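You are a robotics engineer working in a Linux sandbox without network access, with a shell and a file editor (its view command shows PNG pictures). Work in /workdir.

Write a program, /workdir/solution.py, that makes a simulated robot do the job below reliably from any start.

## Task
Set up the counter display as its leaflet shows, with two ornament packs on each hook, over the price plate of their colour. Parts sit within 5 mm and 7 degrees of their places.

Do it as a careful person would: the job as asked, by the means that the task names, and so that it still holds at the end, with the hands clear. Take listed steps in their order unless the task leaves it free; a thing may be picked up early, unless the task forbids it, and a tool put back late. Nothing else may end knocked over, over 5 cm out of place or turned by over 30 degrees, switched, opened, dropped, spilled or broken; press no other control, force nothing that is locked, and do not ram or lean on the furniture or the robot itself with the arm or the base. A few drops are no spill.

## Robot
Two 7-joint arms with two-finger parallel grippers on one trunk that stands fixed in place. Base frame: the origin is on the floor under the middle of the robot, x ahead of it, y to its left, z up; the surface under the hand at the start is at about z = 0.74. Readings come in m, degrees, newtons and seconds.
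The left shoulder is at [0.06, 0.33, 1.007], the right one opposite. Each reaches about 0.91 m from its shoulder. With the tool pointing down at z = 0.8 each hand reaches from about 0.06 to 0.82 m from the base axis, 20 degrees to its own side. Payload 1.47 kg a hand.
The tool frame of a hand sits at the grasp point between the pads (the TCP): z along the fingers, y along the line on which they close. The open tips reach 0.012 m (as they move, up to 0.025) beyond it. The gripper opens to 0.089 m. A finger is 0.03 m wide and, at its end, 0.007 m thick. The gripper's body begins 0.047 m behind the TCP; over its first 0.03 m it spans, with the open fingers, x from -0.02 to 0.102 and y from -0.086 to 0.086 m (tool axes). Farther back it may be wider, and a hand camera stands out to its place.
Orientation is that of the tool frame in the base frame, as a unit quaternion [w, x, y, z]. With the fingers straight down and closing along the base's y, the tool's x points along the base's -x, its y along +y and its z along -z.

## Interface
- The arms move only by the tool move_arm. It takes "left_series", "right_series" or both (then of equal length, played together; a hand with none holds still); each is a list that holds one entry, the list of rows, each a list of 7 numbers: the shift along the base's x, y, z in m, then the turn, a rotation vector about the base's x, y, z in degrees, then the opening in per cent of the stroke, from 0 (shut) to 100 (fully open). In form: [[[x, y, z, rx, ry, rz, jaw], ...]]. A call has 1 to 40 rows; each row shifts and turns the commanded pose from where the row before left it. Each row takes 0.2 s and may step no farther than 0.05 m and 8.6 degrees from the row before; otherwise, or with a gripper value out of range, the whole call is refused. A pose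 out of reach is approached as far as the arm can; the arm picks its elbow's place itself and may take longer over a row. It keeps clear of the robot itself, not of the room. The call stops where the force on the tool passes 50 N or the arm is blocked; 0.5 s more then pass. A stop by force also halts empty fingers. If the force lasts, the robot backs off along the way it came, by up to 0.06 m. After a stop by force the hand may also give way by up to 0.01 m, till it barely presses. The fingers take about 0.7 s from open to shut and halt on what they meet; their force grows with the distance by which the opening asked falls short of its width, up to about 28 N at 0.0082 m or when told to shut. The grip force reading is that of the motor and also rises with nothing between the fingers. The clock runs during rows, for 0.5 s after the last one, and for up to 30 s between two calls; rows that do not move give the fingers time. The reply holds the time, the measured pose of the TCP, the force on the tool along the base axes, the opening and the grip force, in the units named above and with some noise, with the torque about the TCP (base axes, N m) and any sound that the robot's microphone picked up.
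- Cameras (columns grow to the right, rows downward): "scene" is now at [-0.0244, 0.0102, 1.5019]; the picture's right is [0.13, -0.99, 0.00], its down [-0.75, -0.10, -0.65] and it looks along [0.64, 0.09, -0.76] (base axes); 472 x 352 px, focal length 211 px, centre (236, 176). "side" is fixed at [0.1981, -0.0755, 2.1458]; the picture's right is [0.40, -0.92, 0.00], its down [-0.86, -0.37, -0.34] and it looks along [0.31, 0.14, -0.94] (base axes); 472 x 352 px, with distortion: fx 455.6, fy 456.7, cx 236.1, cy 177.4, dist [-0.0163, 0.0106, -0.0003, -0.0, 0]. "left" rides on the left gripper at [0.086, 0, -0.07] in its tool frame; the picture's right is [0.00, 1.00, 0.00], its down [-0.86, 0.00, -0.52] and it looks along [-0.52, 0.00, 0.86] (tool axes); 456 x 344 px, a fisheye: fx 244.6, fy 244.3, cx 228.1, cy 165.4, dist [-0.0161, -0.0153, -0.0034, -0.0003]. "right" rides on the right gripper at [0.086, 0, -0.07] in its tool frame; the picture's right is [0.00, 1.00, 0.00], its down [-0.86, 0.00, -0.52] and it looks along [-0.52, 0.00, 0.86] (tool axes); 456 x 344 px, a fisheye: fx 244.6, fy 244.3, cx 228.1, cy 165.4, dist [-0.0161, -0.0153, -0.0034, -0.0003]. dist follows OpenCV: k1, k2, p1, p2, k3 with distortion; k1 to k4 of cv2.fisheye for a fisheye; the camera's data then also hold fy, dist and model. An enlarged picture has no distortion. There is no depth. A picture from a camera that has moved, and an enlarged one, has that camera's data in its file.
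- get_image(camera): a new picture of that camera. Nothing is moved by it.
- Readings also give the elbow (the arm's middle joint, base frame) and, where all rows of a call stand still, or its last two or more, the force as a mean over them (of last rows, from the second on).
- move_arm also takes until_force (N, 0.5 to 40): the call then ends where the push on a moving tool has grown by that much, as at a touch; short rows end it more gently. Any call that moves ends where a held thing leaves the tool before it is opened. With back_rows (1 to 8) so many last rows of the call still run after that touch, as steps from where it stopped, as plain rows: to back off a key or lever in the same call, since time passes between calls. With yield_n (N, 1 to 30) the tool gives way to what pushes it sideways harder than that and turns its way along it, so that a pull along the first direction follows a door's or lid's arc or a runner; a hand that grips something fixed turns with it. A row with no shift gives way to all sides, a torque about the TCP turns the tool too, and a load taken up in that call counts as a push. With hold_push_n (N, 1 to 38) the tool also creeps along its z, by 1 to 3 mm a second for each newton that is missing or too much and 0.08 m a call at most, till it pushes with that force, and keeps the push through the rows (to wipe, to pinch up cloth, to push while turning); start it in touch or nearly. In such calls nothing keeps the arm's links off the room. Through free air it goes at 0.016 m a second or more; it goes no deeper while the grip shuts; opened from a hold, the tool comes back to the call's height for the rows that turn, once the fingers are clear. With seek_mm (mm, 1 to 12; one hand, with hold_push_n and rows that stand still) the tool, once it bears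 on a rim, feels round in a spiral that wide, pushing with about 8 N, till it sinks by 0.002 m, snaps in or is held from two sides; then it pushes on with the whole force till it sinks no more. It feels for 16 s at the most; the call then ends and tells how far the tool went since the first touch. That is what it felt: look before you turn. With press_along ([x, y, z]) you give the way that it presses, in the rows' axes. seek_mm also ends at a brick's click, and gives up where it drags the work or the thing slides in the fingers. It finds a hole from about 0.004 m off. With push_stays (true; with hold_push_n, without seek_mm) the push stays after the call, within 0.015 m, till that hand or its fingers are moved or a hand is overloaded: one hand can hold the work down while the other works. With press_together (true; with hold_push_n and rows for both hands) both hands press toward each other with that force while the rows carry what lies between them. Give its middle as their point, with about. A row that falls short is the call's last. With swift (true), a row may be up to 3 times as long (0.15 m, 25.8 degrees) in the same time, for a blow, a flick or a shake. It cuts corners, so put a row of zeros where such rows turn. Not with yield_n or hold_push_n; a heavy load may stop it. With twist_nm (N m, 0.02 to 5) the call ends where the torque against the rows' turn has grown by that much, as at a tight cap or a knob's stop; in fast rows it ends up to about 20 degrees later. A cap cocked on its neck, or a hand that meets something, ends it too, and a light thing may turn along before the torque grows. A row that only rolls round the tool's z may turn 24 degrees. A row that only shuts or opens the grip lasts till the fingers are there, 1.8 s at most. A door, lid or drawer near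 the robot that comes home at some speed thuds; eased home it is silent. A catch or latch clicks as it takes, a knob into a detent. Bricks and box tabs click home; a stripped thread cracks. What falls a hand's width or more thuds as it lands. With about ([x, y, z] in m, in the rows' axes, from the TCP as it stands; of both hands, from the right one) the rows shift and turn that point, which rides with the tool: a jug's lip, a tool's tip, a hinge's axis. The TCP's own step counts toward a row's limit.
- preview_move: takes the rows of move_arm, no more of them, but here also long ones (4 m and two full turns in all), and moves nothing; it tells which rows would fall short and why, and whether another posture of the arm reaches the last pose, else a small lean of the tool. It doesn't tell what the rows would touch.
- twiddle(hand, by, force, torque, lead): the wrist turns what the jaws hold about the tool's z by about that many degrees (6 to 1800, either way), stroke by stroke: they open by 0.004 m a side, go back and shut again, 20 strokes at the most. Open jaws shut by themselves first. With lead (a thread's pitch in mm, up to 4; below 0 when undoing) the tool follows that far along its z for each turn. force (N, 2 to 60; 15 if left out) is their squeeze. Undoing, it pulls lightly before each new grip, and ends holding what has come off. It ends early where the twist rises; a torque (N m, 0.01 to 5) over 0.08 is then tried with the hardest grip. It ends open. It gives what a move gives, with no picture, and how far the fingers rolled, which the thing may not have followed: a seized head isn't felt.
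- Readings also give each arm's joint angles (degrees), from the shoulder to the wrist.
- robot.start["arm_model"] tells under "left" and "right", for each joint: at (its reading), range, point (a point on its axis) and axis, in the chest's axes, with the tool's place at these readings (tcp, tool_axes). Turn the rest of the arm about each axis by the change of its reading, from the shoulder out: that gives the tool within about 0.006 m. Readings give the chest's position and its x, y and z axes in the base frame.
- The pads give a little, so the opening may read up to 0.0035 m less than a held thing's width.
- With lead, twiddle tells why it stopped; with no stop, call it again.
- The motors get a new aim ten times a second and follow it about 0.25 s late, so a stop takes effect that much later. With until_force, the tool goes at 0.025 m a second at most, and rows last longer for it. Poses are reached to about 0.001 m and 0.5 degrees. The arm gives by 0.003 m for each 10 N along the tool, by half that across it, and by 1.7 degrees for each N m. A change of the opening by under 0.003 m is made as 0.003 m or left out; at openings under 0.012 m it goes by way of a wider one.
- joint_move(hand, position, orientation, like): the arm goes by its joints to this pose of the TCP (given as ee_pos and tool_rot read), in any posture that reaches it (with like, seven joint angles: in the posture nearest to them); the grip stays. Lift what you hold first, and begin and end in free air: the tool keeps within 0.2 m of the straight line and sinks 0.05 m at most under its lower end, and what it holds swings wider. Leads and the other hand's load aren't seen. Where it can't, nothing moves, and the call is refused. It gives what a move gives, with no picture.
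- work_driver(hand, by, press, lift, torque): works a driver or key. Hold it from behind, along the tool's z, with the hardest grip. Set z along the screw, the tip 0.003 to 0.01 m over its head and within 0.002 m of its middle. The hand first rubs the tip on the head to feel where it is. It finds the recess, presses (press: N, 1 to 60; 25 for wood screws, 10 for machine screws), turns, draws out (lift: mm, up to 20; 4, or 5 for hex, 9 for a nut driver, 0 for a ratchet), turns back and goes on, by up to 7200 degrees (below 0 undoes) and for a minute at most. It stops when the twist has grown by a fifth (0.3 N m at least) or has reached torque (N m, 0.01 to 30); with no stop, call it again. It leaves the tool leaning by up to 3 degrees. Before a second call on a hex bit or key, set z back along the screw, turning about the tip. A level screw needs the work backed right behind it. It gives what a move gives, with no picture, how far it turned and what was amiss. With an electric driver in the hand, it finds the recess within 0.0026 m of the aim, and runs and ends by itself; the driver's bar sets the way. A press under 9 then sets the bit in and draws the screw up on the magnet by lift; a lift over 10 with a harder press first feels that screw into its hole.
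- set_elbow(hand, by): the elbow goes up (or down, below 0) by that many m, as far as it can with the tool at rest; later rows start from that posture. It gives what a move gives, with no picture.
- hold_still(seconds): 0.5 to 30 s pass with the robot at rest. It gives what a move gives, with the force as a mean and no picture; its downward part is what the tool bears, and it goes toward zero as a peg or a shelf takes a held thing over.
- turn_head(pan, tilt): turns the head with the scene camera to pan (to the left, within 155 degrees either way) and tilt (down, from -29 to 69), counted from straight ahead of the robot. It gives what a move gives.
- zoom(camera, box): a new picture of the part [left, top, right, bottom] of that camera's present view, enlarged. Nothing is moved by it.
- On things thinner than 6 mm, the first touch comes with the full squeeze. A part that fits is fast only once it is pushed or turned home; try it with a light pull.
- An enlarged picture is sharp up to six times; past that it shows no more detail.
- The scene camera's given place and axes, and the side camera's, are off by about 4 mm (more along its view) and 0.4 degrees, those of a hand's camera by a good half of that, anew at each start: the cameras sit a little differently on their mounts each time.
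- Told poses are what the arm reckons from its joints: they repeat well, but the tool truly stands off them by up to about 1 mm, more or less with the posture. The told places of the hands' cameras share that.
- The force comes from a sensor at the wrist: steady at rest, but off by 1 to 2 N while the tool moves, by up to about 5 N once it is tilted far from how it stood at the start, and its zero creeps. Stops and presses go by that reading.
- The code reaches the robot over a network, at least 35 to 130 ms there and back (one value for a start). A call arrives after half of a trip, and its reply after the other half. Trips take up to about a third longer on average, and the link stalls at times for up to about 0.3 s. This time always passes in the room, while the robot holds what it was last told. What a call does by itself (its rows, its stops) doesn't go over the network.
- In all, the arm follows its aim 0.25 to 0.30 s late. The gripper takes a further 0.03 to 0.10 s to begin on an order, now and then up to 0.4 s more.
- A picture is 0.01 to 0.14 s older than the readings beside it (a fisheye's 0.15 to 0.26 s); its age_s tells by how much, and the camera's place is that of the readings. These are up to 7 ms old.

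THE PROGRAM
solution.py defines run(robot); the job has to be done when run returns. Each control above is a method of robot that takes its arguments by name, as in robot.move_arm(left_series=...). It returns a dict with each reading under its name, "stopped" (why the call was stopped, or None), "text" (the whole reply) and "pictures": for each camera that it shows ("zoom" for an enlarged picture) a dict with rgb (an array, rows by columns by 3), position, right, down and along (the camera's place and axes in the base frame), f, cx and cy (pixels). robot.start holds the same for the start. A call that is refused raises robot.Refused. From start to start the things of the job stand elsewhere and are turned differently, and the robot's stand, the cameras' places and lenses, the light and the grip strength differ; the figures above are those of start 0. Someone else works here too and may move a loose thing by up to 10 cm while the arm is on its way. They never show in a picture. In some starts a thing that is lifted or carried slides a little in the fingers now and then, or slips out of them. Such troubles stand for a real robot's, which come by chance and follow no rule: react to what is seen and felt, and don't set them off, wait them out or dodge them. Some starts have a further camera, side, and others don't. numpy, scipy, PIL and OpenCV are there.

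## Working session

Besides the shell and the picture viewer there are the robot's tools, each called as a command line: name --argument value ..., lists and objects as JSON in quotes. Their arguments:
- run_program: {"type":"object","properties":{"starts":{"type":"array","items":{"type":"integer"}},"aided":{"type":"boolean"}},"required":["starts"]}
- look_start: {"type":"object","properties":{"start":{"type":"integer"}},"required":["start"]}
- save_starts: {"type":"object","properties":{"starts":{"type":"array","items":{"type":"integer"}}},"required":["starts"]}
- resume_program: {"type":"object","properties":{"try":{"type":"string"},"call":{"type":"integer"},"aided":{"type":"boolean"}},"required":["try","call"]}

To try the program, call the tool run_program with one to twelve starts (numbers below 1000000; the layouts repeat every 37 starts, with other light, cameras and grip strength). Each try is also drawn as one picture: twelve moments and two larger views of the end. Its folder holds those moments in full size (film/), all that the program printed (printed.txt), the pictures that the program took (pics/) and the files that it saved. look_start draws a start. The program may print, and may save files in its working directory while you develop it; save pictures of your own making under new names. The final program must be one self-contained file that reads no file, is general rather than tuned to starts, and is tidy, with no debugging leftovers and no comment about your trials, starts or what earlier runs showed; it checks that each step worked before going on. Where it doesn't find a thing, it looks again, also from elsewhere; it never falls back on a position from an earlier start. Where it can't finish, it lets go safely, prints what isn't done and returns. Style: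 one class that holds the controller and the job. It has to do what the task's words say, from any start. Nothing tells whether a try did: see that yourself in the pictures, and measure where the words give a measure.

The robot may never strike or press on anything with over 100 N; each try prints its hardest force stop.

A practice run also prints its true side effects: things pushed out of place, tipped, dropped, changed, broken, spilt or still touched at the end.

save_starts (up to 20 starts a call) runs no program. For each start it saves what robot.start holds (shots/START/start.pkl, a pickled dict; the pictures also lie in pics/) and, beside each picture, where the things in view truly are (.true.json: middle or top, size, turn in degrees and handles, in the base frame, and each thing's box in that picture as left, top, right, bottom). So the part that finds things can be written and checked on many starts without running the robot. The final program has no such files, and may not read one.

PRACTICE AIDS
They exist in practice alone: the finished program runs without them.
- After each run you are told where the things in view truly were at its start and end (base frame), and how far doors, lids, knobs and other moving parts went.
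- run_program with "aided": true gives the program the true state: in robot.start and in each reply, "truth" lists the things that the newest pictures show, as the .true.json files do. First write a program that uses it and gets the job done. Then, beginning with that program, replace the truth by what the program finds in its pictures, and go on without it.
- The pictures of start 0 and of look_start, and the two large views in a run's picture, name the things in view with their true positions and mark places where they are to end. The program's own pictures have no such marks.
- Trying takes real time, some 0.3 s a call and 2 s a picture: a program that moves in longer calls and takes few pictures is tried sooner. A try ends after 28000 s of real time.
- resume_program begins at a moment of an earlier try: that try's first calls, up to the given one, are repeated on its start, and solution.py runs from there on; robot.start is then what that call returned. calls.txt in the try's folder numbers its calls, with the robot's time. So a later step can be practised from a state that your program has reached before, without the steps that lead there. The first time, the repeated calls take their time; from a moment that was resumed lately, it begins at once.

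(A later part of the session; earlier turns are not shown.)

```bash
cd /workdir/dev; cat p1.py
```

```text
"""Sets up the counter display as its leaflet shows.

Lengths are in millimetres and angles in degrees, except in the calls to the
robot. Poses are 4 x 4 matrices in the base frame. A part's own frame has its
origin in the middle of its foot, x along its width, y to its back and z up.
"""
from collections import Counter
from itertools import product
from types import SimpleNamespace

import cv2
import numpy as np
from scipy.sparse.csgraph import dijkstra
from scipy.spatial.transform import Rotation


# ------------------------------------------------------------------ geometry

def shift(x=0.0, y=0.0, z=0.0):
    pose = np.zeros(np.broadcast(x, y, z).shape + (4, 4)) + np.eye(4)
    pose[..., 0, 3], pose[..., 1, 3], pose[..., 2, 3] = x, y, z
    return pose


def turn(axis, degrees):
    i, j = {"x": (1, 2), "y": (2, 0), "z": (0, 1)}[axis]
    angle = np.radians(degrees)
    pose = np.zeros(np.shape(angle) + (4, 4)) + np.eye(4)
    pose[..., i, i] = pose[..., j, j] = np.cos(angle)
    pose[..., j, i], pose[..., i, j] = np.sin(angle), -np.sin(angle)
    return pose


def twist(six):
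    """The pose of a shift followed by a rotation vector."""
    pose = shift(*six[:3])
    pose[:3, :3] = Rotation.from_rotvec(six[3:], degrees=True).as_matrix()
    return pose


def difference(start, end):
    """The shift and the rotation vector, in base axes, from one pose to another."""
    rotation = Rotation.from_matrix(end[:3, :3] @ start[:3, :3].T)
    return np.r_[end[:3, 3] - start[:3, 3], rotation.as_rotvec(degrees=True)]


def apply(pose, points):
    return np.asarray(points, float) @ pose[:3, :3].T + pose[:3, 3]


def dot(a, b):
    return (a * b).sum(-1)


def norm(vectors):
    return np.sqrt(dot(vectors, vectors))


def unit(vectors):
    return vectors / (norm(vectors)[..., None] + 1e-12)


def grid(*axes):
    return np.stack(np.meshgrid(*axes, indexing="ij"), -1).reshape(-1, len(axes)).astype(float)


def around(limit, step):
    return np.arange(-int(limit / step), int(limit / step) + 1) * step


inverse = np.linalg.inv
CUBE, UP, SHRINK = grid(*[(0, 1)] * 3) > 0, np.array([0.0, 0, 1]), np.array([[1], [-1]])


# -------------------------------------------------------------------- shapes

def block(x, y, z):
    """A box as its low and high corner; a single number is a width about zero."""
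    return np.sort([(-a / 2, a / 2) if np.isscalar(a) else a for a in (x, y, z)], axis=1).T


def tube(x, y, outer, inner, z):
    walls = [block(outer, (s * inner / 2, s * outer / 2), z) for s in (-1, 1)]
    walls += [block((s * inner / 2, s * outer / 2), inner, z) for s in (-1, 1)]
    return [wall + (x, y, 0) for wall in walls]


def comb(length, gap, y, z):
    """What is left of a strip that has a gap at each of the display's three columns."""
    ends = [-length / 2] + [x + s * gap / 2 for x in COLUMNS.values() for s in (-1, 1)] + [length / 2]
    return [block(ends[i:i + 2], y, z) for i in range(0, 8, 2)]


def corners(boxes):
    boxes = np.asarray(boxes)
    return np.where(CUBE, boxes[:, 1:], boxes[:, :1]).reshape(-1, 3)


def inside(boxes, points):
    return ((points[:, None] > boxes[:, 0]) & (points[:, None] < boxes[:, 1])).all(2).any(1)


def skin(boxes, step):
    """Points on the faces of boxes."""
    faces = []
    for low, high in boxes:
        ticks = [np.linspace(a, b, int((b - a) / step) + 2) for a, b in zip(low, high)]
        faces += [grid(*[t[[0, -1]] if k == axis else t for k, t in enumerate(ticks)]) for axis in range(3)]
    return np.unique(np.vstack(faces), axis=0)


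def thin(points, cell):
    """One of the points from each cube of a size."""
    return points[np.unique(np.floor(points / cell) @ (1, 4096, 4096 ** 2), return_index=True)[1]]


def gaps(boxes, points, moves, limit):
    """The least distance, up to a limit, between points and boxes, for each of some shifts of the boxes."""
    least = np.full(len(moves), float(limit))
    low, high = boxes[:, 0] + moves.min(0) - limit, boxes[:, 1] + moves.max(0) + limit
    points = points[((points > low.min(0)) & (points < high.max(0))).all(1)]
    for box, near in zip(boxes, ((points > low[:, None]) & (points < high[:, None])).all(2)):
        if near.any():
            local = points[near] - moves[:, None]
            least = np.minimum(least, norm(np.maximum(box[0] - local, local - box[1]).clip(0)).min(1))
    return least


def shape(boxes, rod=(), hole=None, step=1.5):
    """A solid with samples of its edges (place, direction, radius, weight) and of its surface."""
    boxes, edges = np.array(boxes, float), []
    for (low, high), axis in product(boxes, range(3)):
        count = max(1, int((high - low)[axis] / step))
        ticks = list(zip(low, high))
        ticks[axis] = low[axis] + (np.arange(count) + 0.5) / count * (high - low)[axis]
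        points, axes = grid(*ticks), np.roll(np.eye(3), -axis, 0)
        filled = sum(inside(boxes, points + 0.05 * (a * axes[1] + b * axes[2])).astype(int)
                     for a, b in product((-1, 1), repeat=2))
        edges += [np.r_[point, axes[0], 0] for point in points[filled == 1]]
    for a, b in zip(np.array(rod), np.array(rod)[1:]):
        points = np.linspace(a, b, int(norm(b - a) / step))
        edges += [np.r_[point, unit(b - a), s * ROD_RADIUS] for point in points for s in (-1, 1)]
    if hole:
        height, radius, depth = hole
        edges += [[radius * np.cos(a), y, height + radius * np.sin(a), -np.sin(a), 0, np.cos(a), 0]
                  for a in np.radians(np.arange(0, 360, 12)) for y in (-depth, depth)]
    edges = np.array(edges)
    heading = abs(edges[:, 3:6]).argmax(1)
    weights = np.bincount(heading)[heading] ** -0.5  # the few short edges tell as much as the long ones
    order = np.argsort(np.random.default_rng(0).exponential(size=len(edges)) / weights)
    edges = np.c_[edges, weights / weights.mean()][order]
    faces = skin(boxes, 4 * step)
    bulk = np.array([*boxes, *(np.sort([a, b], 0) + [[-ROD_RADIUS], [ROD_RADIUS]] for a, b in zip(rod, rod[1:]))])
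    return SimpleNamespace(boxes=boxes, bulk=bulk, edges=edges, faces=faces,
                           cloud=thin(np.vstack([edges[:, :3], faces]), 3),
                           middle=(faces.min(0) + faces.max(0)) / 2, radius=norm(np.ptp(edges[:, :3], axis=0)) / 2)


def marks(form):
    """Those edges of a shape by which it differs from the plain block round it, and that block."""
    bounds = np.array([form.faces.min(0), form.faces.max(0)])
    outer = (abs(form.edges[:, None, :3] - bounds).min(1) < 1.5) & (abs(form.edges[:, 3:6]) < 0.5)
    return SimpleNamespace(boxes=form.boxes, edges=form.edges[outer.sum(1) < 2], plain=shape([bounds]))


TABLE = 740.0
COLUMNS = {"blue": -75.0, "red": 0.0, "green": 75.0}  # as the leaflet shows them, seen from the front
SOCKET, RAIL = (127.5, 40.0), -55.0
FLOOR, SOCKET_TOP, RAIL_TOP = 12.0, 46.0, 19.0
SLOT_FLOOR, NOTCH_FLOOR, CLIP_CEILING = 130.5, 18.0, 16.6
ROD, ROD_RADIUS = [(0, -6.2, 1.5), (0, -66, 1.5), (0, -73, 7.5)], 1.6
HOLE, HOLE_RADIUS = 64.0, 6.6
DEPTHS = {"upright": 34.0, "bar": 19.5, "hook": 20.6, "plate": 7.0}  # how deep each part goes into its seat
ENTERED = {"upright": 30.0, "bar": 14.0, "hook": 13.0, "plate": 4.5}  # so near to home, it is past the mouth
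# How widely to feel for the mouth: along the part's x and y, and about its z.
FUMBLE = {"upright": (0.35, 0.35, 0.2), "bar": (0.4, 0.35, 0.07), "hook": (0.7, 0.4, 0.3), "plate": (0.5, 0.4, 0.15)}
PROBES = 10
PACK_DEPTHS = (29.0, 51.0)
PLACES = ([("upright", side) for side in (-1, 1)] + [("bar", 0)]
          + [(kind, colour) for kind in ("hook", "plate") for colour in COLUMNS]
          + [("pack", (colour, row)) for row in (0, 1) for colour in COLUMNS])
# Where each part meets what bears it, and how far round that to look.
JOINS = {"upright": ([(0, 0, 0)], 22), "bar": ([(-128, 0, 0), (128, 0, 0)], 22), "hook": ([(0, 0, 0)], 24),
         "plate": ([(0, 0, 0)], 28), "pack": ([(0, 0, HOLE)], 70)}
# The height about which each part rocks in its place, and how far it may shift and turn there.
PLAY = {"base": (0, (1, 1, 0.1, 0.02, 0.02, 0.2)), "upright": (17, (0.5, 0.5, 0.2, 0.8, 0.8, 1.5)),
        "bar": (10, (0.8, 1.5, 0.2, 1.5, 0.05, 0.5)), "hook": (CLIP_CEILING, (2, 1.5, 0.8, 4, 2, 3)),
        "plate": (0, (1, 1, 0.5, 5, 1, 1.5)), "pack": (HOLE + HOLE_RADIUS, (2, 3, 2, 4, 4, 8))}
MOUNT_PLAY = ((2, 2, 2.5, 0.25, 0.25, 0.25), (4, 4, 6, 0.4, 0.4, 0.4))  # of a hand's camera, and of the head's
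RACK_FLOOR, REST_FLOOR = 5.0, 4.0
LEAFLET_LEAN, LEAFLET_DEPTH = 30.0, 172.0
LEAFLET_STAND = np.array([block(420, (0, 150), (-90, 297))])

SHAPES = {
    "base": shape([block(290, 130, (0, FLOOR))]
                  + tube(-SOCKET[0], SOCKET[1], 29, 20.6, (FLOOR, SOCKET_TOP))
                  + tube(SOCKET[0], SOCKET[1], 29, 20.6, (FLOOR, SOCKET_TOP))
                  + [block(220, (RAIL + s * 2.4, RAIL + s * 6), (FLOOR, RAIL_TOP)) for s in (-1, 1)]
                  + comb(220, 47.1, (RAIL - 2.4, RAIL + 2.4), (FLOOR, RAIL_TOP)), step=2),
    "upright": shape([block(20, 20, (0, SLOT_FLOOR)), block((-10, -5), 6.5, (SLOT_FLOOR, 150))]
                     + [block(20, (s * 3.25, s * 10), (SLOT_FLOOR, 150)) for s in (-1, 1)]),
    "bar": shape([block(265, 6, (0, NOTCH_FLOOR))] + comb(263, 19.2, 6, (NOTCH_FLOOR, 22))),
    "hook": shape([block(16, 12.5, (CLIP_CEILING, 30))]
                  + [block(16, (s * 3.35, s * 6.25), (0, CLIP_CEILING)) for s in (-1, 1)], rod=ROD, step=1),
    "plate": shape([block(46, 4, (0, 30))], step=1),
    "pack": shape([block(44, 18, (0, 50)), block(32, 1.7, (50, 76))], hole=(HOLE, HOLE_RADIUS, 0.86)),
    "rack": shape([block(120, (-140, 25), (0, 13.3))]
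                  + tube(-35, 0, 34, 23.2, (13.3, 25)) + tube(35, 0, 34, 23.2, (13.3, 25)), step=2),
    "rest": shape([block(180, 40, (0, REST_FLOOR))]
                  + [block((a * 70, a * 90), (b * 4.3, b * 20), (REST_FLOOR, 11))
                     for a, b in product((-1, 1), repeat=2)], step=2),
    "leaflet": shape([block(420, (0, 1), (0, 297))], step=3),
}
REVERSIBLE = ("bar", "plate", "pack", "rest")
# The attitudes in which things rest, where upright is not the only one.
ATTITUDES = {"leaflet": [turn("x", -LEAFLET_LEAN)], "upright": turn("x", (0, 90)), "bar": turn("x", (0, 90)),
             "plate": [*turn("x", (0, 90)), turn("y", 90)], "pack": [*turn("x", (0, 90)), turn("y", 90)],
             "hook": [np.eye(4), *turn("x", (4.7, 4.7, -90, -120, 17.5)) @ turn("y", (90, -90, 0, 0, 180))]}
MARKS = {kind: marks(SHAPES[kind]) for kind in ("upright", "bar")}
# The turns about its middle that leave a part's outline much the same.
LOOKALIKES = {"upright": (turn("y", (0, 180))[:, None] @ turn("z", (0, 90, 180, 270))).reshape(-1, 4, 4),
              "bar": turn("y", (0, 180)), "plate": turn("y", (0, 180))}
PRINT = grid(around(11, 0.5), (-2.1, 2.1), np.arange(23, 28, 0.5))  # the name along the top of a price plate
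SWAY = ROD[-1] + grid((-4.5, 4.5), (-3, 10), (-6, 0))  # where the play of the display can bring the tip of a hook
INVENTORY = ([("base", "white", 1), ("rack", "wood", 1), ("rest", "wood", 1)]
             + [("pack", colour, 2) for colour in COLUMNS] + [("upright", "pale", 2)]
             + [("plate", colour, 1) for colour in COLUMNS] + [("hook", "dark", 3), ("bar", "steel", 1)])
CREDIBLE = 0.55  # the share of its outline that a thing has to show
SURE = {"upright": 0.7, "bar": 0.7, "hook": 0.65, "plate": 0.7, "pack": 0.7}  # more of these, as they have doubles
AREA, CELL = np.array([(150, 1050), (-620, 680)]), 5


# --------------------------------------------------------------------- robot

SIDES, OTHER = {"left": 1, "right": -1}, {"left": "right", "right": "left"}
UPPER_ARM, FOREARM, WRIST = np.array([[52.5, 0, 293], [-77.5, 0, 342.5], [-76, 0, 246.8]])
PARKED = np.array([-53.0, -20, 2, 118, 1, 82, -111])
JOINT_WEIGHTS = (1, 1, 1, 1, 0.6, 0.6, 0.3)
STROKE = 88.8
# Ways to hold each part: the axis on which the fingers close, the width there, where the pads go, and a cost.
GRIPS = {
    "upright": [(axis, 20, (0, 0, z), (125 - z) / 55) for axis in (0, 1) for z in (125, 95, 60, 25)],
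    "bar": [(axis, width, (x, 0, 11), abs(x) / 40) for axis, width in ((1, 6), (2, 22)) for x in (0, -37, 37, -95, 95)],
    "hook": [(1, 12.5, (0, 0, 20), 0), (0, 16, (0, 0, 26), 0)],
    "plate": ([(0, 46, (0, y, 20), abs(y) / 9) for y in (0, -18, 18)]
              + [(1, 4, (x, 0, 20), abs(x) / 40) for x in (0, -12, 12)]),
    "pack": [(0, 44, (0, 0, 38), 0), (1, 18, (0, 0, 32), 1)],
}
PAD_SHIFTS = grid((0, -5, 5, -10, 10), [0], (0, -3, -6, -9, -12, -16))
STANDOFF, LIFT, HOVER, FREE = 70.0, 30.0, 7.0, 36.0
PICK_SLACK, LEAST_SLACK, PLACE_SLACK = 7.0, 3.0, 4.0
DESCENT = np.outer((15, 0), UP)  # the way down onto the work top
TRIES, TRIES_A_GRIP = 24, 4  # steps that may be spent on one place of the display, and with one grip


def tip_depth(opening):
    """How far the fingertips reach beyond the tool's centre."""
    return np.sqrt(55 ** 2 - (opening / 2 - 9) ** 2) - 29.9


def hand_boxes(opening):
    half, tip = opening / 2, tip_depth(opening)
    finger = [(32, (half, half + 7.5), (tip - 10, tip)),
              (32, (half, half + 14), (tip - 38, tip - 10)),
              (30, (half, half + 19), (tip - 50, tip - 38)),
              (30, (0, half + 27), (tip - 75, tip - 50)),
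              (24, (0, 57 + 0.36 * opening), (-80, tip - 62))]
    boxes = [block(x, (s * y[0], s * y[1]), z) for x, y, z in finger for s in (-1, 1)]
    body = [block(40, 104, (-70, -45)), block(56, 104, (-90, -70)), block(76, 104, (-150, -90)),
            block((-60, -30), 32, (-119, -81)), block(90, 90, (-200, -150))]
    camera = [block((74, 108), 28, (-98, -61)), block((30, 85), 14, (-125, -85))]
    return np.array(boxes + body + camera)


LINK_BOXES = [np.array([block((-65, 115), 180, (-50, 355))]),
              np.array([block((-125, 55), 160, (-55, 130)), block((-125, -30), 150, (130, 390))]),
              np.array([block((-122, 45), 140, (-48, 60))])]
TRUNK = np.array([block((-300, 140), 480, (0, 1000)), block((-300, 70), 200, (1000, 1650))])


def make(kind, colour, pose, place=None):
    """A thing; its trust is the weight of the evidence for the way round that it is taken to be."""
    return SimpleNamespace(kind=kind, colour=colour, shape=SHAPES[kind], pose=pose, place=place, strayed=False, trust=0)


def resting(kind):
    """The poses in which a kind of thing rests over the origin, the usual one first."""
    form = SHAPES[kind]
    return [shift(*-apply(attitude, form.boxes[0].mean(0))[:2], -apply(attitude, corners(form.bulk))[:, 2].min())
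            @ attitude for attitude in ATTITUDES.get(kind, [np.eye(4)])]


def middle_of(thing):
    return apply(thing.pose, thing.shape.middle)


def edges_of(*things):
    """The places and directions of the edge samples of some things, the most telling first."""
    rows = [np.c_[apply(thing.pose, thing.shape.edges[:, :3]), thing.shape.edges[:, 3:6] @ thing.pose[:3, :3].T,
                  np.linspace(0, 1, len(thing.shape.edges))] for thing in things]
    rows = np.vstack(rows)
    return rows[rows[:, 6].argsort(), :6]


def extent_of(*things):
    return np.vstack([apply(thing.pose, corners(thing.shape.bulk)) for thing in things])


class Setback(Exception):
    """A step did not work; the job can go on after another look."""


class DisplayBuilder:
    def __init__(self, robot):
        self.robot, self.reading = robot, robot.start
        self.things, self.clutter = [], np.zeros((0, 3))
        self.last_seen, self.false_leads = {}, []
        self.wary = True  # whether to leave the hooks their room to sway, and the fingers ample slack
        self.shoulders = {hand: 1000 * (np.array(robot.start["arm_model"][hand]["point"][1])
                                        + robot.start["chest position"]) for hand in SIDES}
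        self.mounts = {camera: np.eye(4) for camera in ("scene", *SIDES)}
        self.lenses = {camera: self.picture(camera, robot.start["pictures"][camera]) for camera in self.mounts}
        self.eyes = {hand: inverse(self.tool(hand)) @ self.lenses[hand].pose for hand in SIDES}
        self.limits = np.array(robot.start["arm_model"]["left"]["range"]).T
        self.aims = {hand: self.tool(hand) for hand in SIDES}
        self.jaws = {hand: min(self.opening(hand), STROKE) for hand in SIDES}
        self.visits = []  # the hands' poses at their work since a place was last filled
        self.loads = {hand: None for hand in SIDES}
        self.grip_tables = {kind: self.grip_table(kind) for kind in GRIPS}
        self.chance = np.random.default_rng(0)

    # -------------------------------------------------------------- readings

    def tool(self, hand):
        pose = shift(*1000 * np.array(self.reading[hand + "_ee_pos"]))
        pose[:3, :3] = Rotation.from_quat(np.roll(self.reading[hand + "_tool_rot"], -1)).as_matrix()
        return pose

    def joints(self, hand):
        return np.array(self.reading[hand + "_joint angles"], float)

    def opening(self, hand):
        return 1000 * self.reading[hand + "_opening"]

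    def links(self, hand, joints):
        """The frames of the upper arm, the forearm, the wrist and the tool."""
        q, side = np.moveaxis(joints, -1, 0), SIDES[hand]
        upper = shift(*self.shoulders[hand]) @ turn("z", -side * q[0]) @ turn("y", q[1]) @ turn("z", -side * q[2])
        fore = upper @ shift(*UPPER_ARM) @ turn("y", q[3])
        wrist = fore @ shift(*FOREARM) @ turn("z", -side * q[4]) @ turn("y", q[5])
        return upper, fore, wrist, wrist @ shift(*WRIST) @ turn("z", 180 - side * q[6])

    def arm_solids(self, hand):
        """An arm as (pose, boxes) pairs."""
        frames = (*self.links(hand, self.joints(hand))[:3], self.tool(hand))
        return list(zip(frames, LINK_BOXES + [hand_boxes(self.opening(hand))]))

    def all(self, kind, colour=None):
        return [thing for thing in self.things if thing.kind == kind and colour in (None, thing.colour)]
```

```bash
cd /workdir/dev; cat p2.py
```

```text
    # -------------------------------------------------------------- pictures

    def picture(self, camera, data):
        pose = shift(*1000 * np.array(data["position"]))
        pose[:3, :3] = Rotation.from_matrix(np.c_[data["right"], data["down"], data["along"]]).as_matrix()
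        arms = [(frame, boxes[:-3] if hand == camera else boxes) for hand in SIDES
                for frame, boxes in self.arm_solids(hand)[3 if hand == camera else 0:]]
        return SimpleNamespace(camera=camera, pose=pose, f=data["f"], centre=np.array([data["cx"], data["cy"]]),
                               size=np.array(data["rgb"].shape[1::-1]), maps={}, arms=arms,
                               fisheye=data["dist"] if data.get("model") == "fisheye" else None,
                               image=cv2.GaussianBlur(data["rgb"].astype(np.float32), (0, 0), 0.7))

    def viewpoint(self, picture):
        return picture.pose @ self.mounts[picture.camera]

    def lens(self, camera, tool=None):
        """A camera's plain view from where it is, or would be with the tool at a pose."""
        if camera in SIDES:
            self.lenses[camera].pose = (self.tool(camera) if tool is None else tool) @ self.eyes[camera]
        return self.lenses[camera]

    def project(self, picture, points):
        local = apply(inverse(self.viewpoint(picture)), points)
        if picture.fisheye is None:
            return picture.centre + picture.f * local[..., :2] / np.maximum(local[..., 2:], 1)
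        angle = np.arctan2(norm(local[..., :2]), local[..., 2]).clip(0, 1.2)
        angle = angle * np.polyval([*picture.fisheye[::-1], 1], angle ** 2)
        return picture.centre + picture.f * angle[..., None] * unit(local[..., :2])

    @staticmethod
    def in_frame(picture, pixels, border=4):
        return ((pixels > border) & (pixels < picture.size - border)).all(-1)

    def sample(self, picture, layer, points):
        """The values of a picture-sized array at the places where points show."""
        pixels = self.project(picture, points).clip(0, picture.size - 1).astype(int)
        return layer[pixels[..., 1], pixels[..., 0]]

    def photograph(self, camera, points, margin=0.0):
        """An enlarged picture of some points with a margin round them; None if they are out of view."""
        lens = self.lens(camera)
        pixels = self.project(lens, points)
        pad = margin * lens.f / norm(points - lens.pose[:3, 3]).min()
        low, high = (pixels.min(0) - pad).clip(0, lens.size), (pixels.max(0) + pad).clip(0, lens.size)
        if (high - low).min() < 8:
            return None
        half = np.minimum(np.maximum(high - low, lens.size / 6) if camera == "scene"
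                          else max(*(high - low), lens.size[0] / 6), lens.size) / 2
        middle = ((low + high) / 2).clip(half, lens.size - half)
        box = np.r_[middle - half, middle + half].tolist()
        return self.picture(camera, self.robot.zoom(camera=camera, box=box)["pictures"]["zoom"])

    def photographs(self, cameras, points, margin):
        return list(filter(None, (self.photograph(camera, points, margin) for camera in cameras)))

    def mosaic(self, camera, low, high, tiles):
        """A wide, sharp picture put together from enlarged ones, between two slopes of the line of sight."""
        view = self.viewpoint(self.lens(camera))

        def tile(low, high):
            return self.photograph(camera, apply(view, 500 * grid(*np.linspace(low, high, 3).T, [1])))

        def spread(picture):
            scale = whole.f / picture.f
            warp = np.c_[scale * np.eye(2), whole.centre - 0.5 - scale * (picture.centre - 0.5)]
            return cv2.warpAffine(picture.image, warp, tuple(map(int, whole.size)), flags=cv2.INTER_CUBIC,
                                  borderMode=cv2.BORDER_REPLICATE)

        coarse = tile(low, high)
        whole, cell = SimpleNamespace(**vars(coarse)), (high - low) / tiles
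        whole.f = 450 / cell[0]
        width, height = np.rint(cell * whole.f).astype(int)
        whole.centre, whole.size = -low * whole.f, np.multiply((width, height), tiles)
        whole.image = spread(coarse)
        for column, row in product(*map(range, tiles)):
            area = np.s_[row * height:(row + 1) * height, column * width:(column + 1) * width]
            part = spread(tile(low + cell * (column, row), low + cell * (column + 1, row + 1)))[area]
            exposure = cv2.GaussianBlur(whole.image[area], (0, 0), 30) / (cv2.GaussianBlur(part, (0, 0), 30) + 0.1)
            whole.image[area] = (part * exposure).clip(0, 255)
        return whole

    def panorama(self, pan=3):
        """The whole work top, as the scene camera shows it."""
        self.note(self.robot.turn_head(pan=pan, tilt=48))
        lens = self.lenses["scene"] = self.picture("scene", self.robot.get_image(camera="scene")["pictures"]["scene"])
        rim = [(x, s * y, z) for x, y, z in ((190, 440, TABLE), (450, 590, TABLE), (950, 590, 1020)) for s in (-1, 1)]
        slopes = (self.project(lens, rim).clip(0, lens.size) - lens.centre) / lens.f
        return self.mosaic("scene", slopes.min(0), slopes.max(0), (3, 3))

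    def colours(self, picture):
        """Brightness, redness and blueness as logarithms, against the grey of the work top."""
        if "colours" not in picture.maps:
            logs = np.log(cv2.GaussianBlur(picture.image, (0, 0), 0.8).clip(0) + 4)
            layers = np.dstack([logs[..., 1], logs[..., 0] - logs[..., 1], logs[..., 2] - logs[..., 1]])
            top = grid(np.arange(430, 760, 6), np.arange(-330, 480, 6), [TABLE])
            top = top[self.in_frame(picture, self.project(picture, top))]
            values = self.sample(picture, layers, top) if len(top) > 3000 else layers[::6, ::6].reshape(-1, 3)
            grey = values[norm(values[:, 1:]) < 0.25]
            picture.maps["colours"] = layers - np.median(grey if len(grey) else values, axis=0)
        return np.moveaxis(picture.maps["colours"], 2, 0)

    def tint(self, picture, name):
        """Where a picture has a colour."""
        light, red, blue = self.colours(picture)
        neutral = np.hypot(red, blue) < 0.16
        return {"red": (red > 0.4) & (blue > -0.3),
                "green": (red < -0.17) & (blue < -0.06),
                "blue": (blue - red > 0.2) & (blue > 0.03),
                "wood": (red > 0.08) & (red < 0.5) & (blue < -0.28),
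                "dark": neutral & (light < -0.36),
                "pale": neutral & (light > -0.25),
                "white": neutral & (light > 0.12),
                "steel": (red > -0.16) & (red < 0.5) & (blue < 0.16)}[name]  # it mirrors the wood that it rests on

    # ------------------------------------------------------- matching shapes

    @staticmethod
    def hidden(points, eyes, solids):
        """Which points cannot be seen from an eye, or each from its own, past some solids."""
        result = np.zeros(len(points), bool)
        for pose, boxes in solids:
            view = inverse(pose)
            local = apply(view, points)
            rays = apply(view, eyes) - local
            rays[abs(rays) < 1e-9] = 1e-9
            todo = np.flatnonzero(~result)
            for group in (np.array([[boxes[:, 0].min(0), boxes[:, 1].max(0)]]), boxes):
                cuts = (group + [[0.03], [-0.03]] - local[todo, None, None]) / rays[todo, None, None]
                enter, leave = cuts.min(2).max(2), cuts.max(2).min(2)
                todo = todo[((leave > np.maximum(enter, 1e-3)) & (enter < 1)).any(1)]
            result[todo] = True
        return result

    def screens(self, picture, but=()):
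        """The solids that may stand before something in a picture."""
        solids = [(thing.pose, thing.shape.boxes) for thing in self.things if not any(thing is x for x in but)]
        return solids + picture.arms

    def outline(self, picture, form, pose, screens, count=None):
        """The visible edge samples of a shape: their places, pixels, normals in the picture, and weights."""
        eye, edges = self.viewpoint(picture)[:3, 3], form.edges[:count]
        points, directions = apply(pose, edges[:, :3]), edges[:, 3:6] @ pose[:3, :3].T
        points += edges[:, 6:7] * unit(np.cross(directions, points - eye))
        pixels = self.project(picture, points)
        seen = np.flatnonzero(self.in_frame(picture, pixels))
        seen = seen[~self.hidden(points[seen], eye, [(pose, form.boxes), *screens])]
        along = unit(self.project(picture, points[seen] + directions[seen]) - pixels[seen])
        return points[seen], pixels[seen], along[:, ::-1] * (-1, 1), edges[seen, 7]

    @staticmethod
    def edge_maps(picture, scale):
        """How well each pixel of the scaled picture suits an edge, in per cent, for eight directions of its normal."""
        if scale not in picture.maps:
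            image = cv2.resize(picture.image, None, fx=scale, fy=scale, interpolation=cv2.INTER_AREA)
            image = 25 * np.sqrt(image.clip(0) + 10)
            dx, dy = cv2.Sobel(image, -1, 1, 0) / 8, cv2.Sobel(image, -1, 0, 1) / 8
            even, odd = (dx * dx - dy * dy).mean(2), (2 * dx * dy).mean(2)
            power = np.hypot(even, odd) + 1e-6
            strength = power / (power + max(25 * np.median(power), 6))
            maps = []
            for angle in np.arange(8) * np.pi / 4:
                layer = strength * ((even * np.cos(angle) + odd * np.sin(angle)) / power).clip(0) ** 2
                layer = cv2.GaussianBlur(cv2.dilate(layer.astype(np.float32), np.ones((3, 3))), (0, 0), 0.8)
                maps.append(np.pad(100 * (layer - 0.7 * cv2.blur(layer, (21, 21))), 1).round().astype(np.int8))
            picture.maps[scale] = np.array(maps)
        return picture.maps[scale]

    def busy(self, picture, level, width):
        """Where a picture has an edge nearby."""
        edges = self.edge_maps(picture, 1).max(0)[1:-1, 1:-1] > level
        return cv2.dilate(edges.astype(np.uint8), np.ones((width, width))) > 0

    def sweep(self, pictures, form, turns, spots, step, screens, samples=260):
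        """How well the edges of a shape match, for each orientation at each of some nearby spots."""
        middle = spots.mean(0)
        total, count = np.zeros((len(turns), len(spots))), np.full((len(turns), 1), 8.0)
        for picture, solids in zip(pictures, screens):
            view = inverse(self.viewpoint(picture))
            distance = norm(apply(view, middle + turns[0, :3, 3]))
            scale = 2 ** min(0, round(2 * np.log2(3.5 * distance / (step * picture.f))) / 2)
            maps, offsets = self.edge_maps(picture, scale), ((spots - middle) @ view[:3, :3].T).astype(np.float32)
            for k, orientation in enumerate(turns):
                points, _, normals, _ = self.outline(picture, form, shift(*middle) @ orientation, solids, samples)
                channels = np.rint(np.arctan2(normals[:, 1], normals[:, 0]) * 8 / np.pi).astype(int) % 8
                local = apply(view, points).astype(np.float32)
                zoom = scale * picture.f / (local[:, 2] + offsets[:, 2:])
                u, v = (((local[:, i] + offsets[:, i, None]) * zoom + scale * picture.centre[i] + 1)
                        .clip(0, maps.shape[2 - i] - 1).astype(int) for i in (0, 1))
                total[k] += maps[channels, v, u].sum(1)
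                count[k] += len(points)
        return total / count / 100

    def best_shift(self, picture, pixels, normals, weights, reach):
        """The shift in a picture, within a reach in pixels, that lays a whole outline best on edges."""
        scale = 2 ** min(0, round(2 * np.log2(12 / reach)) / 2)
        maps, shifts = self.edge_maps(picture, scale), grid(*[around(reach * scale + 1, 1)] * 2)
        channels = np.rint(np.arctan2(normals[:, 1], normals[:, 0]) * 8 / np.pi).astype(int) % 8
        u, v = ((pixels * scale + 1 + shifts[:, None]).clip(0, np.array(maps.shape[:0:-1]) - 1).astype(int)).T
        scores = weights @ maps[channels[:, None], v, u] * (1 - 0.1 * (norm(shifts) / reach / scale) ** 2)
        lead = (scores - scores.max()) / weights.sum()
        near = (norm(shifts - shifts[scores.argmax()]) < 2.5) * np.exp(0.4 * lead)
        return near @ shifts / near.sum() / scale

    @staticmethod
    def nearest_edges(picture, pixels, normals, reach):
        """The offset, along each normal, and the strength of the best edge within reach."""
        if "noise" not in picture.maps:
            picture.maps["noise"] = np.median(norm(picture.image[:, 2:] - picture.image[:, :-2]))
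        steps = np.arange(-np.ceil(reach) - 1.5, np.ceil(reach) + 1.6, 0.5)
        lines = pixels[:, None] - 0.5 + steps[:, None] * normals[:, None]
        profile = sum(cv2.remap(picture.image, (lines + k * normals[:, None, ::-1] * (-1, 1)).astype(np.float32),
                                None, cv2.INTER_LINEAR, borderMode=cv2.BORDER_REPLICATE) for k in (-1.5, 0, 1.5)) / 3
        slope = norm(profile[:, 3:] - profile[:, :-3])
        before, here, after = slope[:, :-2], slope[:, 1:-1], slope[:, 2:]
        offsets = steps[2:-3] + 0.25
        merit = ((here >= before) & (here > after)) * np.sqrt(here) * np.exp(-1.2 * (offsets / reach) ** 2)
        best = np.arange(len(pixels)), merit.argmax(1)
        bend = np.minimum(before[best] - 2 * here[best] + after[best], -1e-6)
        offset = offsets[best[1]] + (0.25 * (before[best] - after[best]) / bend).clip(-0.5, 0.5)
        return offset, (merit[best] > 0) * here[best] / (picture.maps["noise"] + 1)

    def fit(self, pictures, members, reach, mounts=(), play=0.7):
        """Pull things onto the edges in some pictures; returns the share of each outline that is found.

        A member is a thing, a frame, and how far it may shift along and turn about that frame's axes.
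        """
        things, starts = [member[0] for member in members], [member[0].pose for member in members]
        told = [picture.pose for picture in pictures]
        wobble = (play, play, play, 0.1, 0.1, 0.1)
        stands = [len(members) + [np.allclose(pose, other) for other in told].index(True) for pose in told]
        spreads = 1e-3 + np.array([member[2] for member in members] + [wobble] * len(pictures)
                                  + [MOUNT_PLAY[camera == "scene"] for camera in mounts])
        state = np.zeros_like(spreads)
        for k, camera in enumerate(mounts):
            state[k - len(mounts)] = difference(np.eye(4), self.mounts[camera])

        def effect(frame, points, gradients):
            levers = np.radians(np.cross(points - frame[:3, 3], gradients))
            return np.c_[gradients @ frame[:3, :3], levers @ frame[:3, :3]]

        for stage, window in enumerate((reach, reach / 2, min(reach / 3, 1.5), 0.8, 0.6, 0.5)):
            rows, errors, weights, found = [], [], [], np.zeros((len(members), 2))
            for (j, picture), (i, (thing, frame, _)) in product(zip(stands, pictures), enumerate(members)):
                camera = self.viewpoint(picture)
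                screens = self.screens(picture, [thing])
< truncated lines 246-320 >
...an() > 0.3]

    def recognise(self, pictures, thing, reach, swing=None):
        """Match a thing near its pose, on what it rests on; tells what share of its outline shows."""
        pictures, thing.seen = self.showing(pictures, thing), 0
        if not pictures:
            return 0.0
        self.settle(pictures, thing, reach, 2.0, swing)
        return self.fit(pictures, [self.on_top(thing)], 3)[0]

    # ---------------------------------------------------------------- survey

    def support(self, kind, spots, standing):
        """The height of what a thing would rest on at some spots."""
        heights = np.full(len(spots), TABLE)
        for thing in self.things:
            if thing.kind in ("base", "rack", "rest") and kind not in ("base", "rack", "rest", "leaflet"):
                low, high = thing.shape.boxes[0]
                x, y = apply(inverse(thing.pose), spots)[:, :2].T
                heights[(x > low[0]) & (x < high[0]) & (y > low[1]) & (y < high[1])] = TABLE + high[2]
                if standing and thing.kind == "rack" and kind == "upright":
                    heights[np.hypot(abs(x) - 35, y) < 6] = TABLE + RACK_FLOOR
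                if standing and thing.kind == "rack" and kind == "plate":
                    heights[(abs(x) < 7) & (y > low[1]) & (y < -25)] = TABLE + RACK_FLOOR
        return heights

    def matches(self, picture, kind, colour, attitude, area):
        """For each likely spot in an area: the best score and pose of a thing that rests there in some attitude."""
        form, standing = SHAPES[kind], attitude[2, 2] > 0.5
        body = apply(attitude, corners(form.boxes[:1]))
        radius, top = np.ptp(body, axis=0)[:2].min() / 2, body[:, 2].max()
        step = float(np.clip(round(form.radius / 15), 3, 5))
        yaws = np.arange(0, 180 if kind in REVERSIBLE and standing else 360, min(10, 85 * step / form.radius))
        turns = turn("z", yaws[abs(yaws - 270) < 35] if kind == "leaflet" else yaws) @ attitude
        spots = grid(np.arange(*AREA[0], step), np.arange(*AREA[1], step), [TABLE])
        spots = spots[area(spots) & self.in_frame(picture, self.project(picture, spots))]
        spots[:, 2] = self.support(kind, spots, standing)
        tint, probes = self.tint(picture, colour), grid((-0.6, 0, 0.6), (-0.6, 0, 0.6), (0.3, 0.65, 1))
        probes *= radius, radius, top
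        spots = spots[np.mean([self.sample(picture, tint, spots + probe) for probe in probes], 0) > 0.3]
        if radius < 12:
            busy = self.busy(picture, 30, 7)
            spots = spots[np.any([self.sample(picture, busy, spots + probe) for probe in probes[2::3]], 0)]
        blinds = [(other.pose, other.shape.boxes) for other in self.things if other.kind in ("base", "leaflet")]
        spots = spots[~self.hidden(spots + (0, 0, 0.6 * top), self.viewpoint(picture)[:3, 3], blinds)]
        if not len(spots):
            return []
        peaks, size = [], norm(spots - picture.pose[:3, 3]).mean() / 6
        cells = np.unique(spots[:, :2] // size, axis=0, return_inverse=True)[1]
        for cell in range(cells.max() + 1):
            group = spots[cells.ravel() == cell]
            scores = self.sweep([picture], form, turns, group, step, [()])
            peaks += zip(scores.max(0), shift(*group.T) @ turns[scores.argmax(0)], group)
        return peaks

    def overlaps(self, picture, thing):
        """Whether a thing would take the room of another one, or is only a ghost of its like."""
        core = apply(thing.pose, grid(*np.linspace(*thing.shape.boxes[0], 7)[1:-1].T))
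        eye = self.viewpoint(picture)[:3, 3]
        others = [other for other in self.things if other is not thing]
        alike = [(other.pose, other.shape.boxes) for other in others
                 if other.colour == thing.colour and other.kind in GRIPS]
        for other in others:
            boxes, limit = (LEAFLET_STAND, 0.15) if other.kind == "leaflet" else (other.shape.boxes, 0.3)
            if inside(boxes, apply(inverse(other.pose), core)).mean() > limit:
                return True
        return (core[:, 2] < TABLE - 2).mean() > 0.3 or self.hidden(2 * core - eye, eye, alike).mean() > 0.5

    @staticmethod
    def lookalikes(thing):
        middle = shift(*thing.shape.middle)
        return thing.pose @ middle @ LOOKALIKES[thing.kind] @ inverse(middle)

    def evidence(self, picture, thing):
        """For each way round that a part may be: how much a picture speaks for its slot or notches, or against."""
        form, screens, scores = MARKS[thing.kind], self.screens(picture, [thing]), []
        reach = max(1.5, picture.f / norm(middle_of(thing) - picture.pose[:3, 3]))
        _, plain, across, weights = self.outline(picture, form.plain, thing.pose, screens)
        offset = self.best_shift(picture, plain, across, weights, 3 * reach) if len(plain) else 0
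        for pose in self.lookalikes(thing):
            _, pixels, normals, _ = self.outline(picture, form, pose, screens)
            telling = ((norm(pixels[:, None] - plain) > 2 * reach) | (abs(normals @ across.T) < 0.8)).all(1)
            scores.append(0)
            if telling.any():
                miss, strength = self.nearest_edges(picture, pixels[telling] + offset, normals[telling], reach)
                scores[-1] = (((strength > 2.5) & (abs(miss) < reach)) - 0.55).sum()
        return np.array(scores)

    def orient(self, pictures, thing, turn_over=True):
        """Turn an upright or the bar the way round that some pictures and all earlier ones speak for."""
        if thing.kind in MARKS:
            poses = self.lookalikes(thing)
            scores = sum((self.evidence(picture, thing) for picture in self.showing(pictures, thing)),
                         thing.trust * np.eye(len(poses))[0])
            scores[len(poses) // 2:] -= 0 if turn_over else 1000
            thing.pose, thing.trust = poses[scores.argmax()], np.clip(np.diff(np.sort(scores))[-1], 4, 30)

    def read_plate(self, pictures, plate):
        """Turn a price plate so that the line of print that some pictures show is at its top."""
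        poses, contrasts = self.lookalikes(plate), np.zeros(2)
        for picture, (k, pose) in product(self.showing(pictures, plate), enumerate(poses)):
            points, solids = apply(pose, PRINT), [(pose, plate.shape.boxes), *self.screens(picture, [plate])]
            seen = ~self.hidden(points, self.viewpoint(picture)[:3, 3], solids)
            if seen.mean() > 0.2:
                contrasts[k] += self.sample(picture, self.colours(picture)[0], points[seen]).std()
        plate.pose = poses[contrasts.argmax()]

    def suggest(self, source, pictures, kind, colour, attitude, area, count):
        """The best few matches, with their merits in all pictures, that one picture suggests within an area."""
        candidates, taken = [], np.full((1, 3), np.inf)
        peaks = self.matches(source, kind, colour, attitude, area)
        for _, pose, spot in sorted(peaks, key=lambda peak: -peak[0])[:1500]:
            thing = make(kind, colour, pose)
            if len(candidates) < count and norm(taken - spot).min() > 11 and not self.overlaps(source, thing):
                taken = np.vstack([taken, spot])
                candidates.append((self.merit(pictures, thing, self.recognise(pictures, thing, 8)), thing))
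        return sorted(candidates, key=lambda candidate: -candidate[0])

    def find(self, source, pictures, kind, colour, count, area):
        """Add up to so many things of a kind that stand within an area."""
        for merit, thing in self.suggest(source, pictures, kind, colour, resting(kind)[0], area, 4 + 3 * count):
            if count and merit > SURE.get(kind, CREDIBLE) and not self.overlaps(source, thing):
                self.orient(pictures, thing, turn_over=False)
                self.things.append(thing)
                count -= 1

    def pin_down(self, pictures, thing):
        """Find a thing near its pose in any attitude, as it may lean on something; tells how credible it is."""
        form, core = thing.shape, shift(*thing.shape.boxes[0].mean(0))
        near = [(other.pose, other.shape.boxes) for other in self.things if other is not thing
                and norm(apply(other.pose, other.shape.cloud) - middle_of(thing)).min() < form.radius + 30]
        turns = np.tile(np.eye(4), (3600, 1, 1))
        turns[:, :3, :3] = Rotation.random(len(turns), self.chance).as_matrix()
        turns[:1200] = turn("z", self.chance.uniform(0, 360, 1200)) @ self.chance.choice(resting(thing.kind), 1200)
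        turns[:, :3, 3] = (thing.pose @ core)[:3, 3]
        poses = turns @ inverse(core)
        for reach, step, keep, spread in ((20, 4, 60, 6), (6, 3, 20, 3), (3, 1.5, 8, 0)):
            moves = grid(*[around(reach, step)] * 3)
            moves = moves[moves[:, 2] + (poses @ core)[:, 2, 3].max() > TABLE]
            scores = self.sweep(pictures, form, poses, moves, step, [near] * len(pictures), 120)
            best = np.argsort(-scores.max(1))[:keep]
            poses = shift(*moves[scores[best].argmax(1)].T) @ poses[best]
            if spread:
                tilts = [twist([0, 0, 0, *angles]) for angles in self.chance.normal(0, spread, (20, 3))]
                poses = (poses[:, None] @ core @ [np.eye(4), *tilts] @ inverse(core)).reshape(-1, 4, 4)
        fits = []
        for thing.pose in poses:
            share = self.fit(pictures, [(thing, shift(*middle_of(thing)), (5, 5, 5, 8, 8, 8))], 3)[0]
            fits.append((self.merit(pictures, thing, share), thing.pose))
        merit, thing.pose = max(fits, key=lambda entry: entry[0])
        return merit

    def lay(self, thing):
        """Set a thing level on its support, if it nearly is."""
        middle, axis = middle_of(thing), thing.pose[:3, abs(thing.pose[2, :3]).argmax()]
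        lean = np.degrees(np.cross(np.sign(axis[2]) * axis, UP))
        if norm(lean) < 3:
            thing.pose = twist([*middle, *lean]) @ shift(*-middle) @ thing.pose
        gap = extent_of(thing)[:, 2].min() - self.support(thing.kind, middle[None], False)[0]
        if abs(gap) < 3:
            thing.pose = shift(z=-gap) @ thing.pose

    def before_wall(self, points):
        """How far points lie before the wall that the leaflet's stand backs onto."""
        leaflet = self.all("leaflet")[0].pose @ turn("x", LEAFLET_LEAN)
        return LEAFLET_DEPTH - (points - leaflet[:3, 3]) @ leaflet[:3, 1]

    def map_top(self, picture):
        """Find the extent of the work top and its bare parts."""
        cells = grid(np.arange(*AREA[0], CELL), np.arange(*AREA[1], CELL), [TABLE])
        light, red, blue = self.colours(picture)
        plain = ~self.busy(picture, 35, 3) & (np.hypot(red, blue) < 0.05) & (light > -0.3) & (light < 0.17)
        bare = self.sample(picture, plain, cells) & (self.before_wall(cells) > 0)
        bare &= self.in_frame(picture, self.project(picture, cells))
        bare = bare.reshape(len(np.arange(*AREA[0], CELL)), -1).astype(np.uint8)
        patches = cv2.morphologyEx(bare, cv2.MORPH_OPEN, np.ones((4, 4)))
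        _, labels, stats, _ = cv2.connectedComponentsWithStats(cv2.dilate(patches, np.ones((5, 21))))
        main = patches * (labels == 1 + stats[1:, cv2.CC_STAT_AREA].argmax())
        self.top = cv2.fillConvexPoly(np.zeros_like(bare), cv2.convexHull(cv2.findNonZero(main)), 1)
        self.bare = cells[(self.top & bare).ravel() > 0]

    def over_top(self, points, margin=0):
        """Which points lie over the work top, within its edge by a margin (beyond it, if below 0)."""
        depth = cv2.distanceTransform(self.top, cv2.DIST_L2, 3) - cv2.distanceTransform(1 - self.top, cv2.DIST_L2, 3)
        cells = np.rint((points[..., :2] - AREA[:, 0]) / CELL).clip(0, np.array(depth.shape) - 1).astype(int)
        return depth[cells[..., 0], cells[..., 1]] * CELL > margin

    def in_room(self, points, margin=-60):
        return self.over_top(points, margin) & (self.before_wall(points) > 0)

    def map_clutter(self, picture):
        """Take whatever else stands on the work top for an obstacle that fills its whole silhouette."""
        light, red, blue = self.colours(picture)
        cells = grid(np.arange(*AREA[0], 8), np.arange(*AREA[1], 8), [TABLE])
        cells = cells[self.over_top(cells, 8)]

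        def terms(u, v):
            return np.stack([u ** i * v ** j for i in range(3) for j in range(3 - i)], -1)

        shading = np.linalg.lstsq(terms(*(self.project(picture, self.bare) / picture.size).T),
                                  self.sample(picture, light, self.bare), rcond=None)[0]
        light = light - terms(*np.meshgrid(*(np.arange(n) / n for n in picture.size))) @ shading
        known = np.zeros(light.shape, np.uint8)
        for pose, boxes in self.screens(picture):
            for box in boxes:
                outline = self.project(picture, apply(pose, corners([box - np.ptp(box, axis=0).min() / 6 * SHRINK])))
                cv2.fillConvexPoly(known, cv2.convexHull(outline.clip(-5000, 5000).astype(np.int32)), 1)
        rim = self.project(picture, np.vstack([cells, cells + (0, 0, 40)]))
        region = cv2.fillConvexPoly(np.zeros_like(known), cv2.convexHull(rim.astype(np.int32)), 1)
        strange = ((light > 0.15) | (np.hypot(red, blue) > 0.15)) & ~self.tint(picture, "green")
        strange = strange.astype(np.uint8) & region & (1 - cv2.dilate(known, np.ones((9, 9))))
        strange = cv2.morphologyEx(strange, cv2.MORPH_OPEN, np.ones((7, 7)))
        strange = cv2.dilate(strange, np.ones((35, 15)), anchor=(7, 27))
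        strange = cv2.morphologyEx(strange, cv2.MORPH_CLOSE, np.ones((21, 21)))
        blobs = cv2.findContours(strange, cv2.RETR_EXTERNAL, cv2.CHAIN_APPROX_SIMPLE)[0]
        blobs = [blob for blob in blobs if cv2.contourArea(blob) > 1500]
        filled = cv2.drawContours(1 - region, blobs, -1, 1, cv2.FILLED)
        self.clutter = np.zeros((0, 3))
        for height in np.arange(10, 300, 10):
            cells = cells[self.sample(picture, filled, cells + (0, 0, height)) > 0]
            self.clutter = np.vstack([self.clutter, cells + (0, 0, height + 10)])

    def missing(self):
        """The kinds and colours of the parts of which not all are known."""
        return [(kind, colour) for kind, colour, count in INVENTORY
                if kind in GRIPS and len(self.all(kind, colour)) < count]

    def search(self, pictures, entries):
        """Look for what is not known of some entries of the inventory, where such things are kept."""
        for (kind, colour, count), source in product(entries, pictures):
            def area(spots):
                racked = self.support(kind, spots, True) == TABLE + RACK_FLOOR
                return self.in_room(spots, 0) & (racked if kind in ("upright", "plate") else True)

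            if len(self.all(kind, colour)) < count:
                self.find(source, pictures, kind, colour, count - len(self.all(kind, colour)), area)
```

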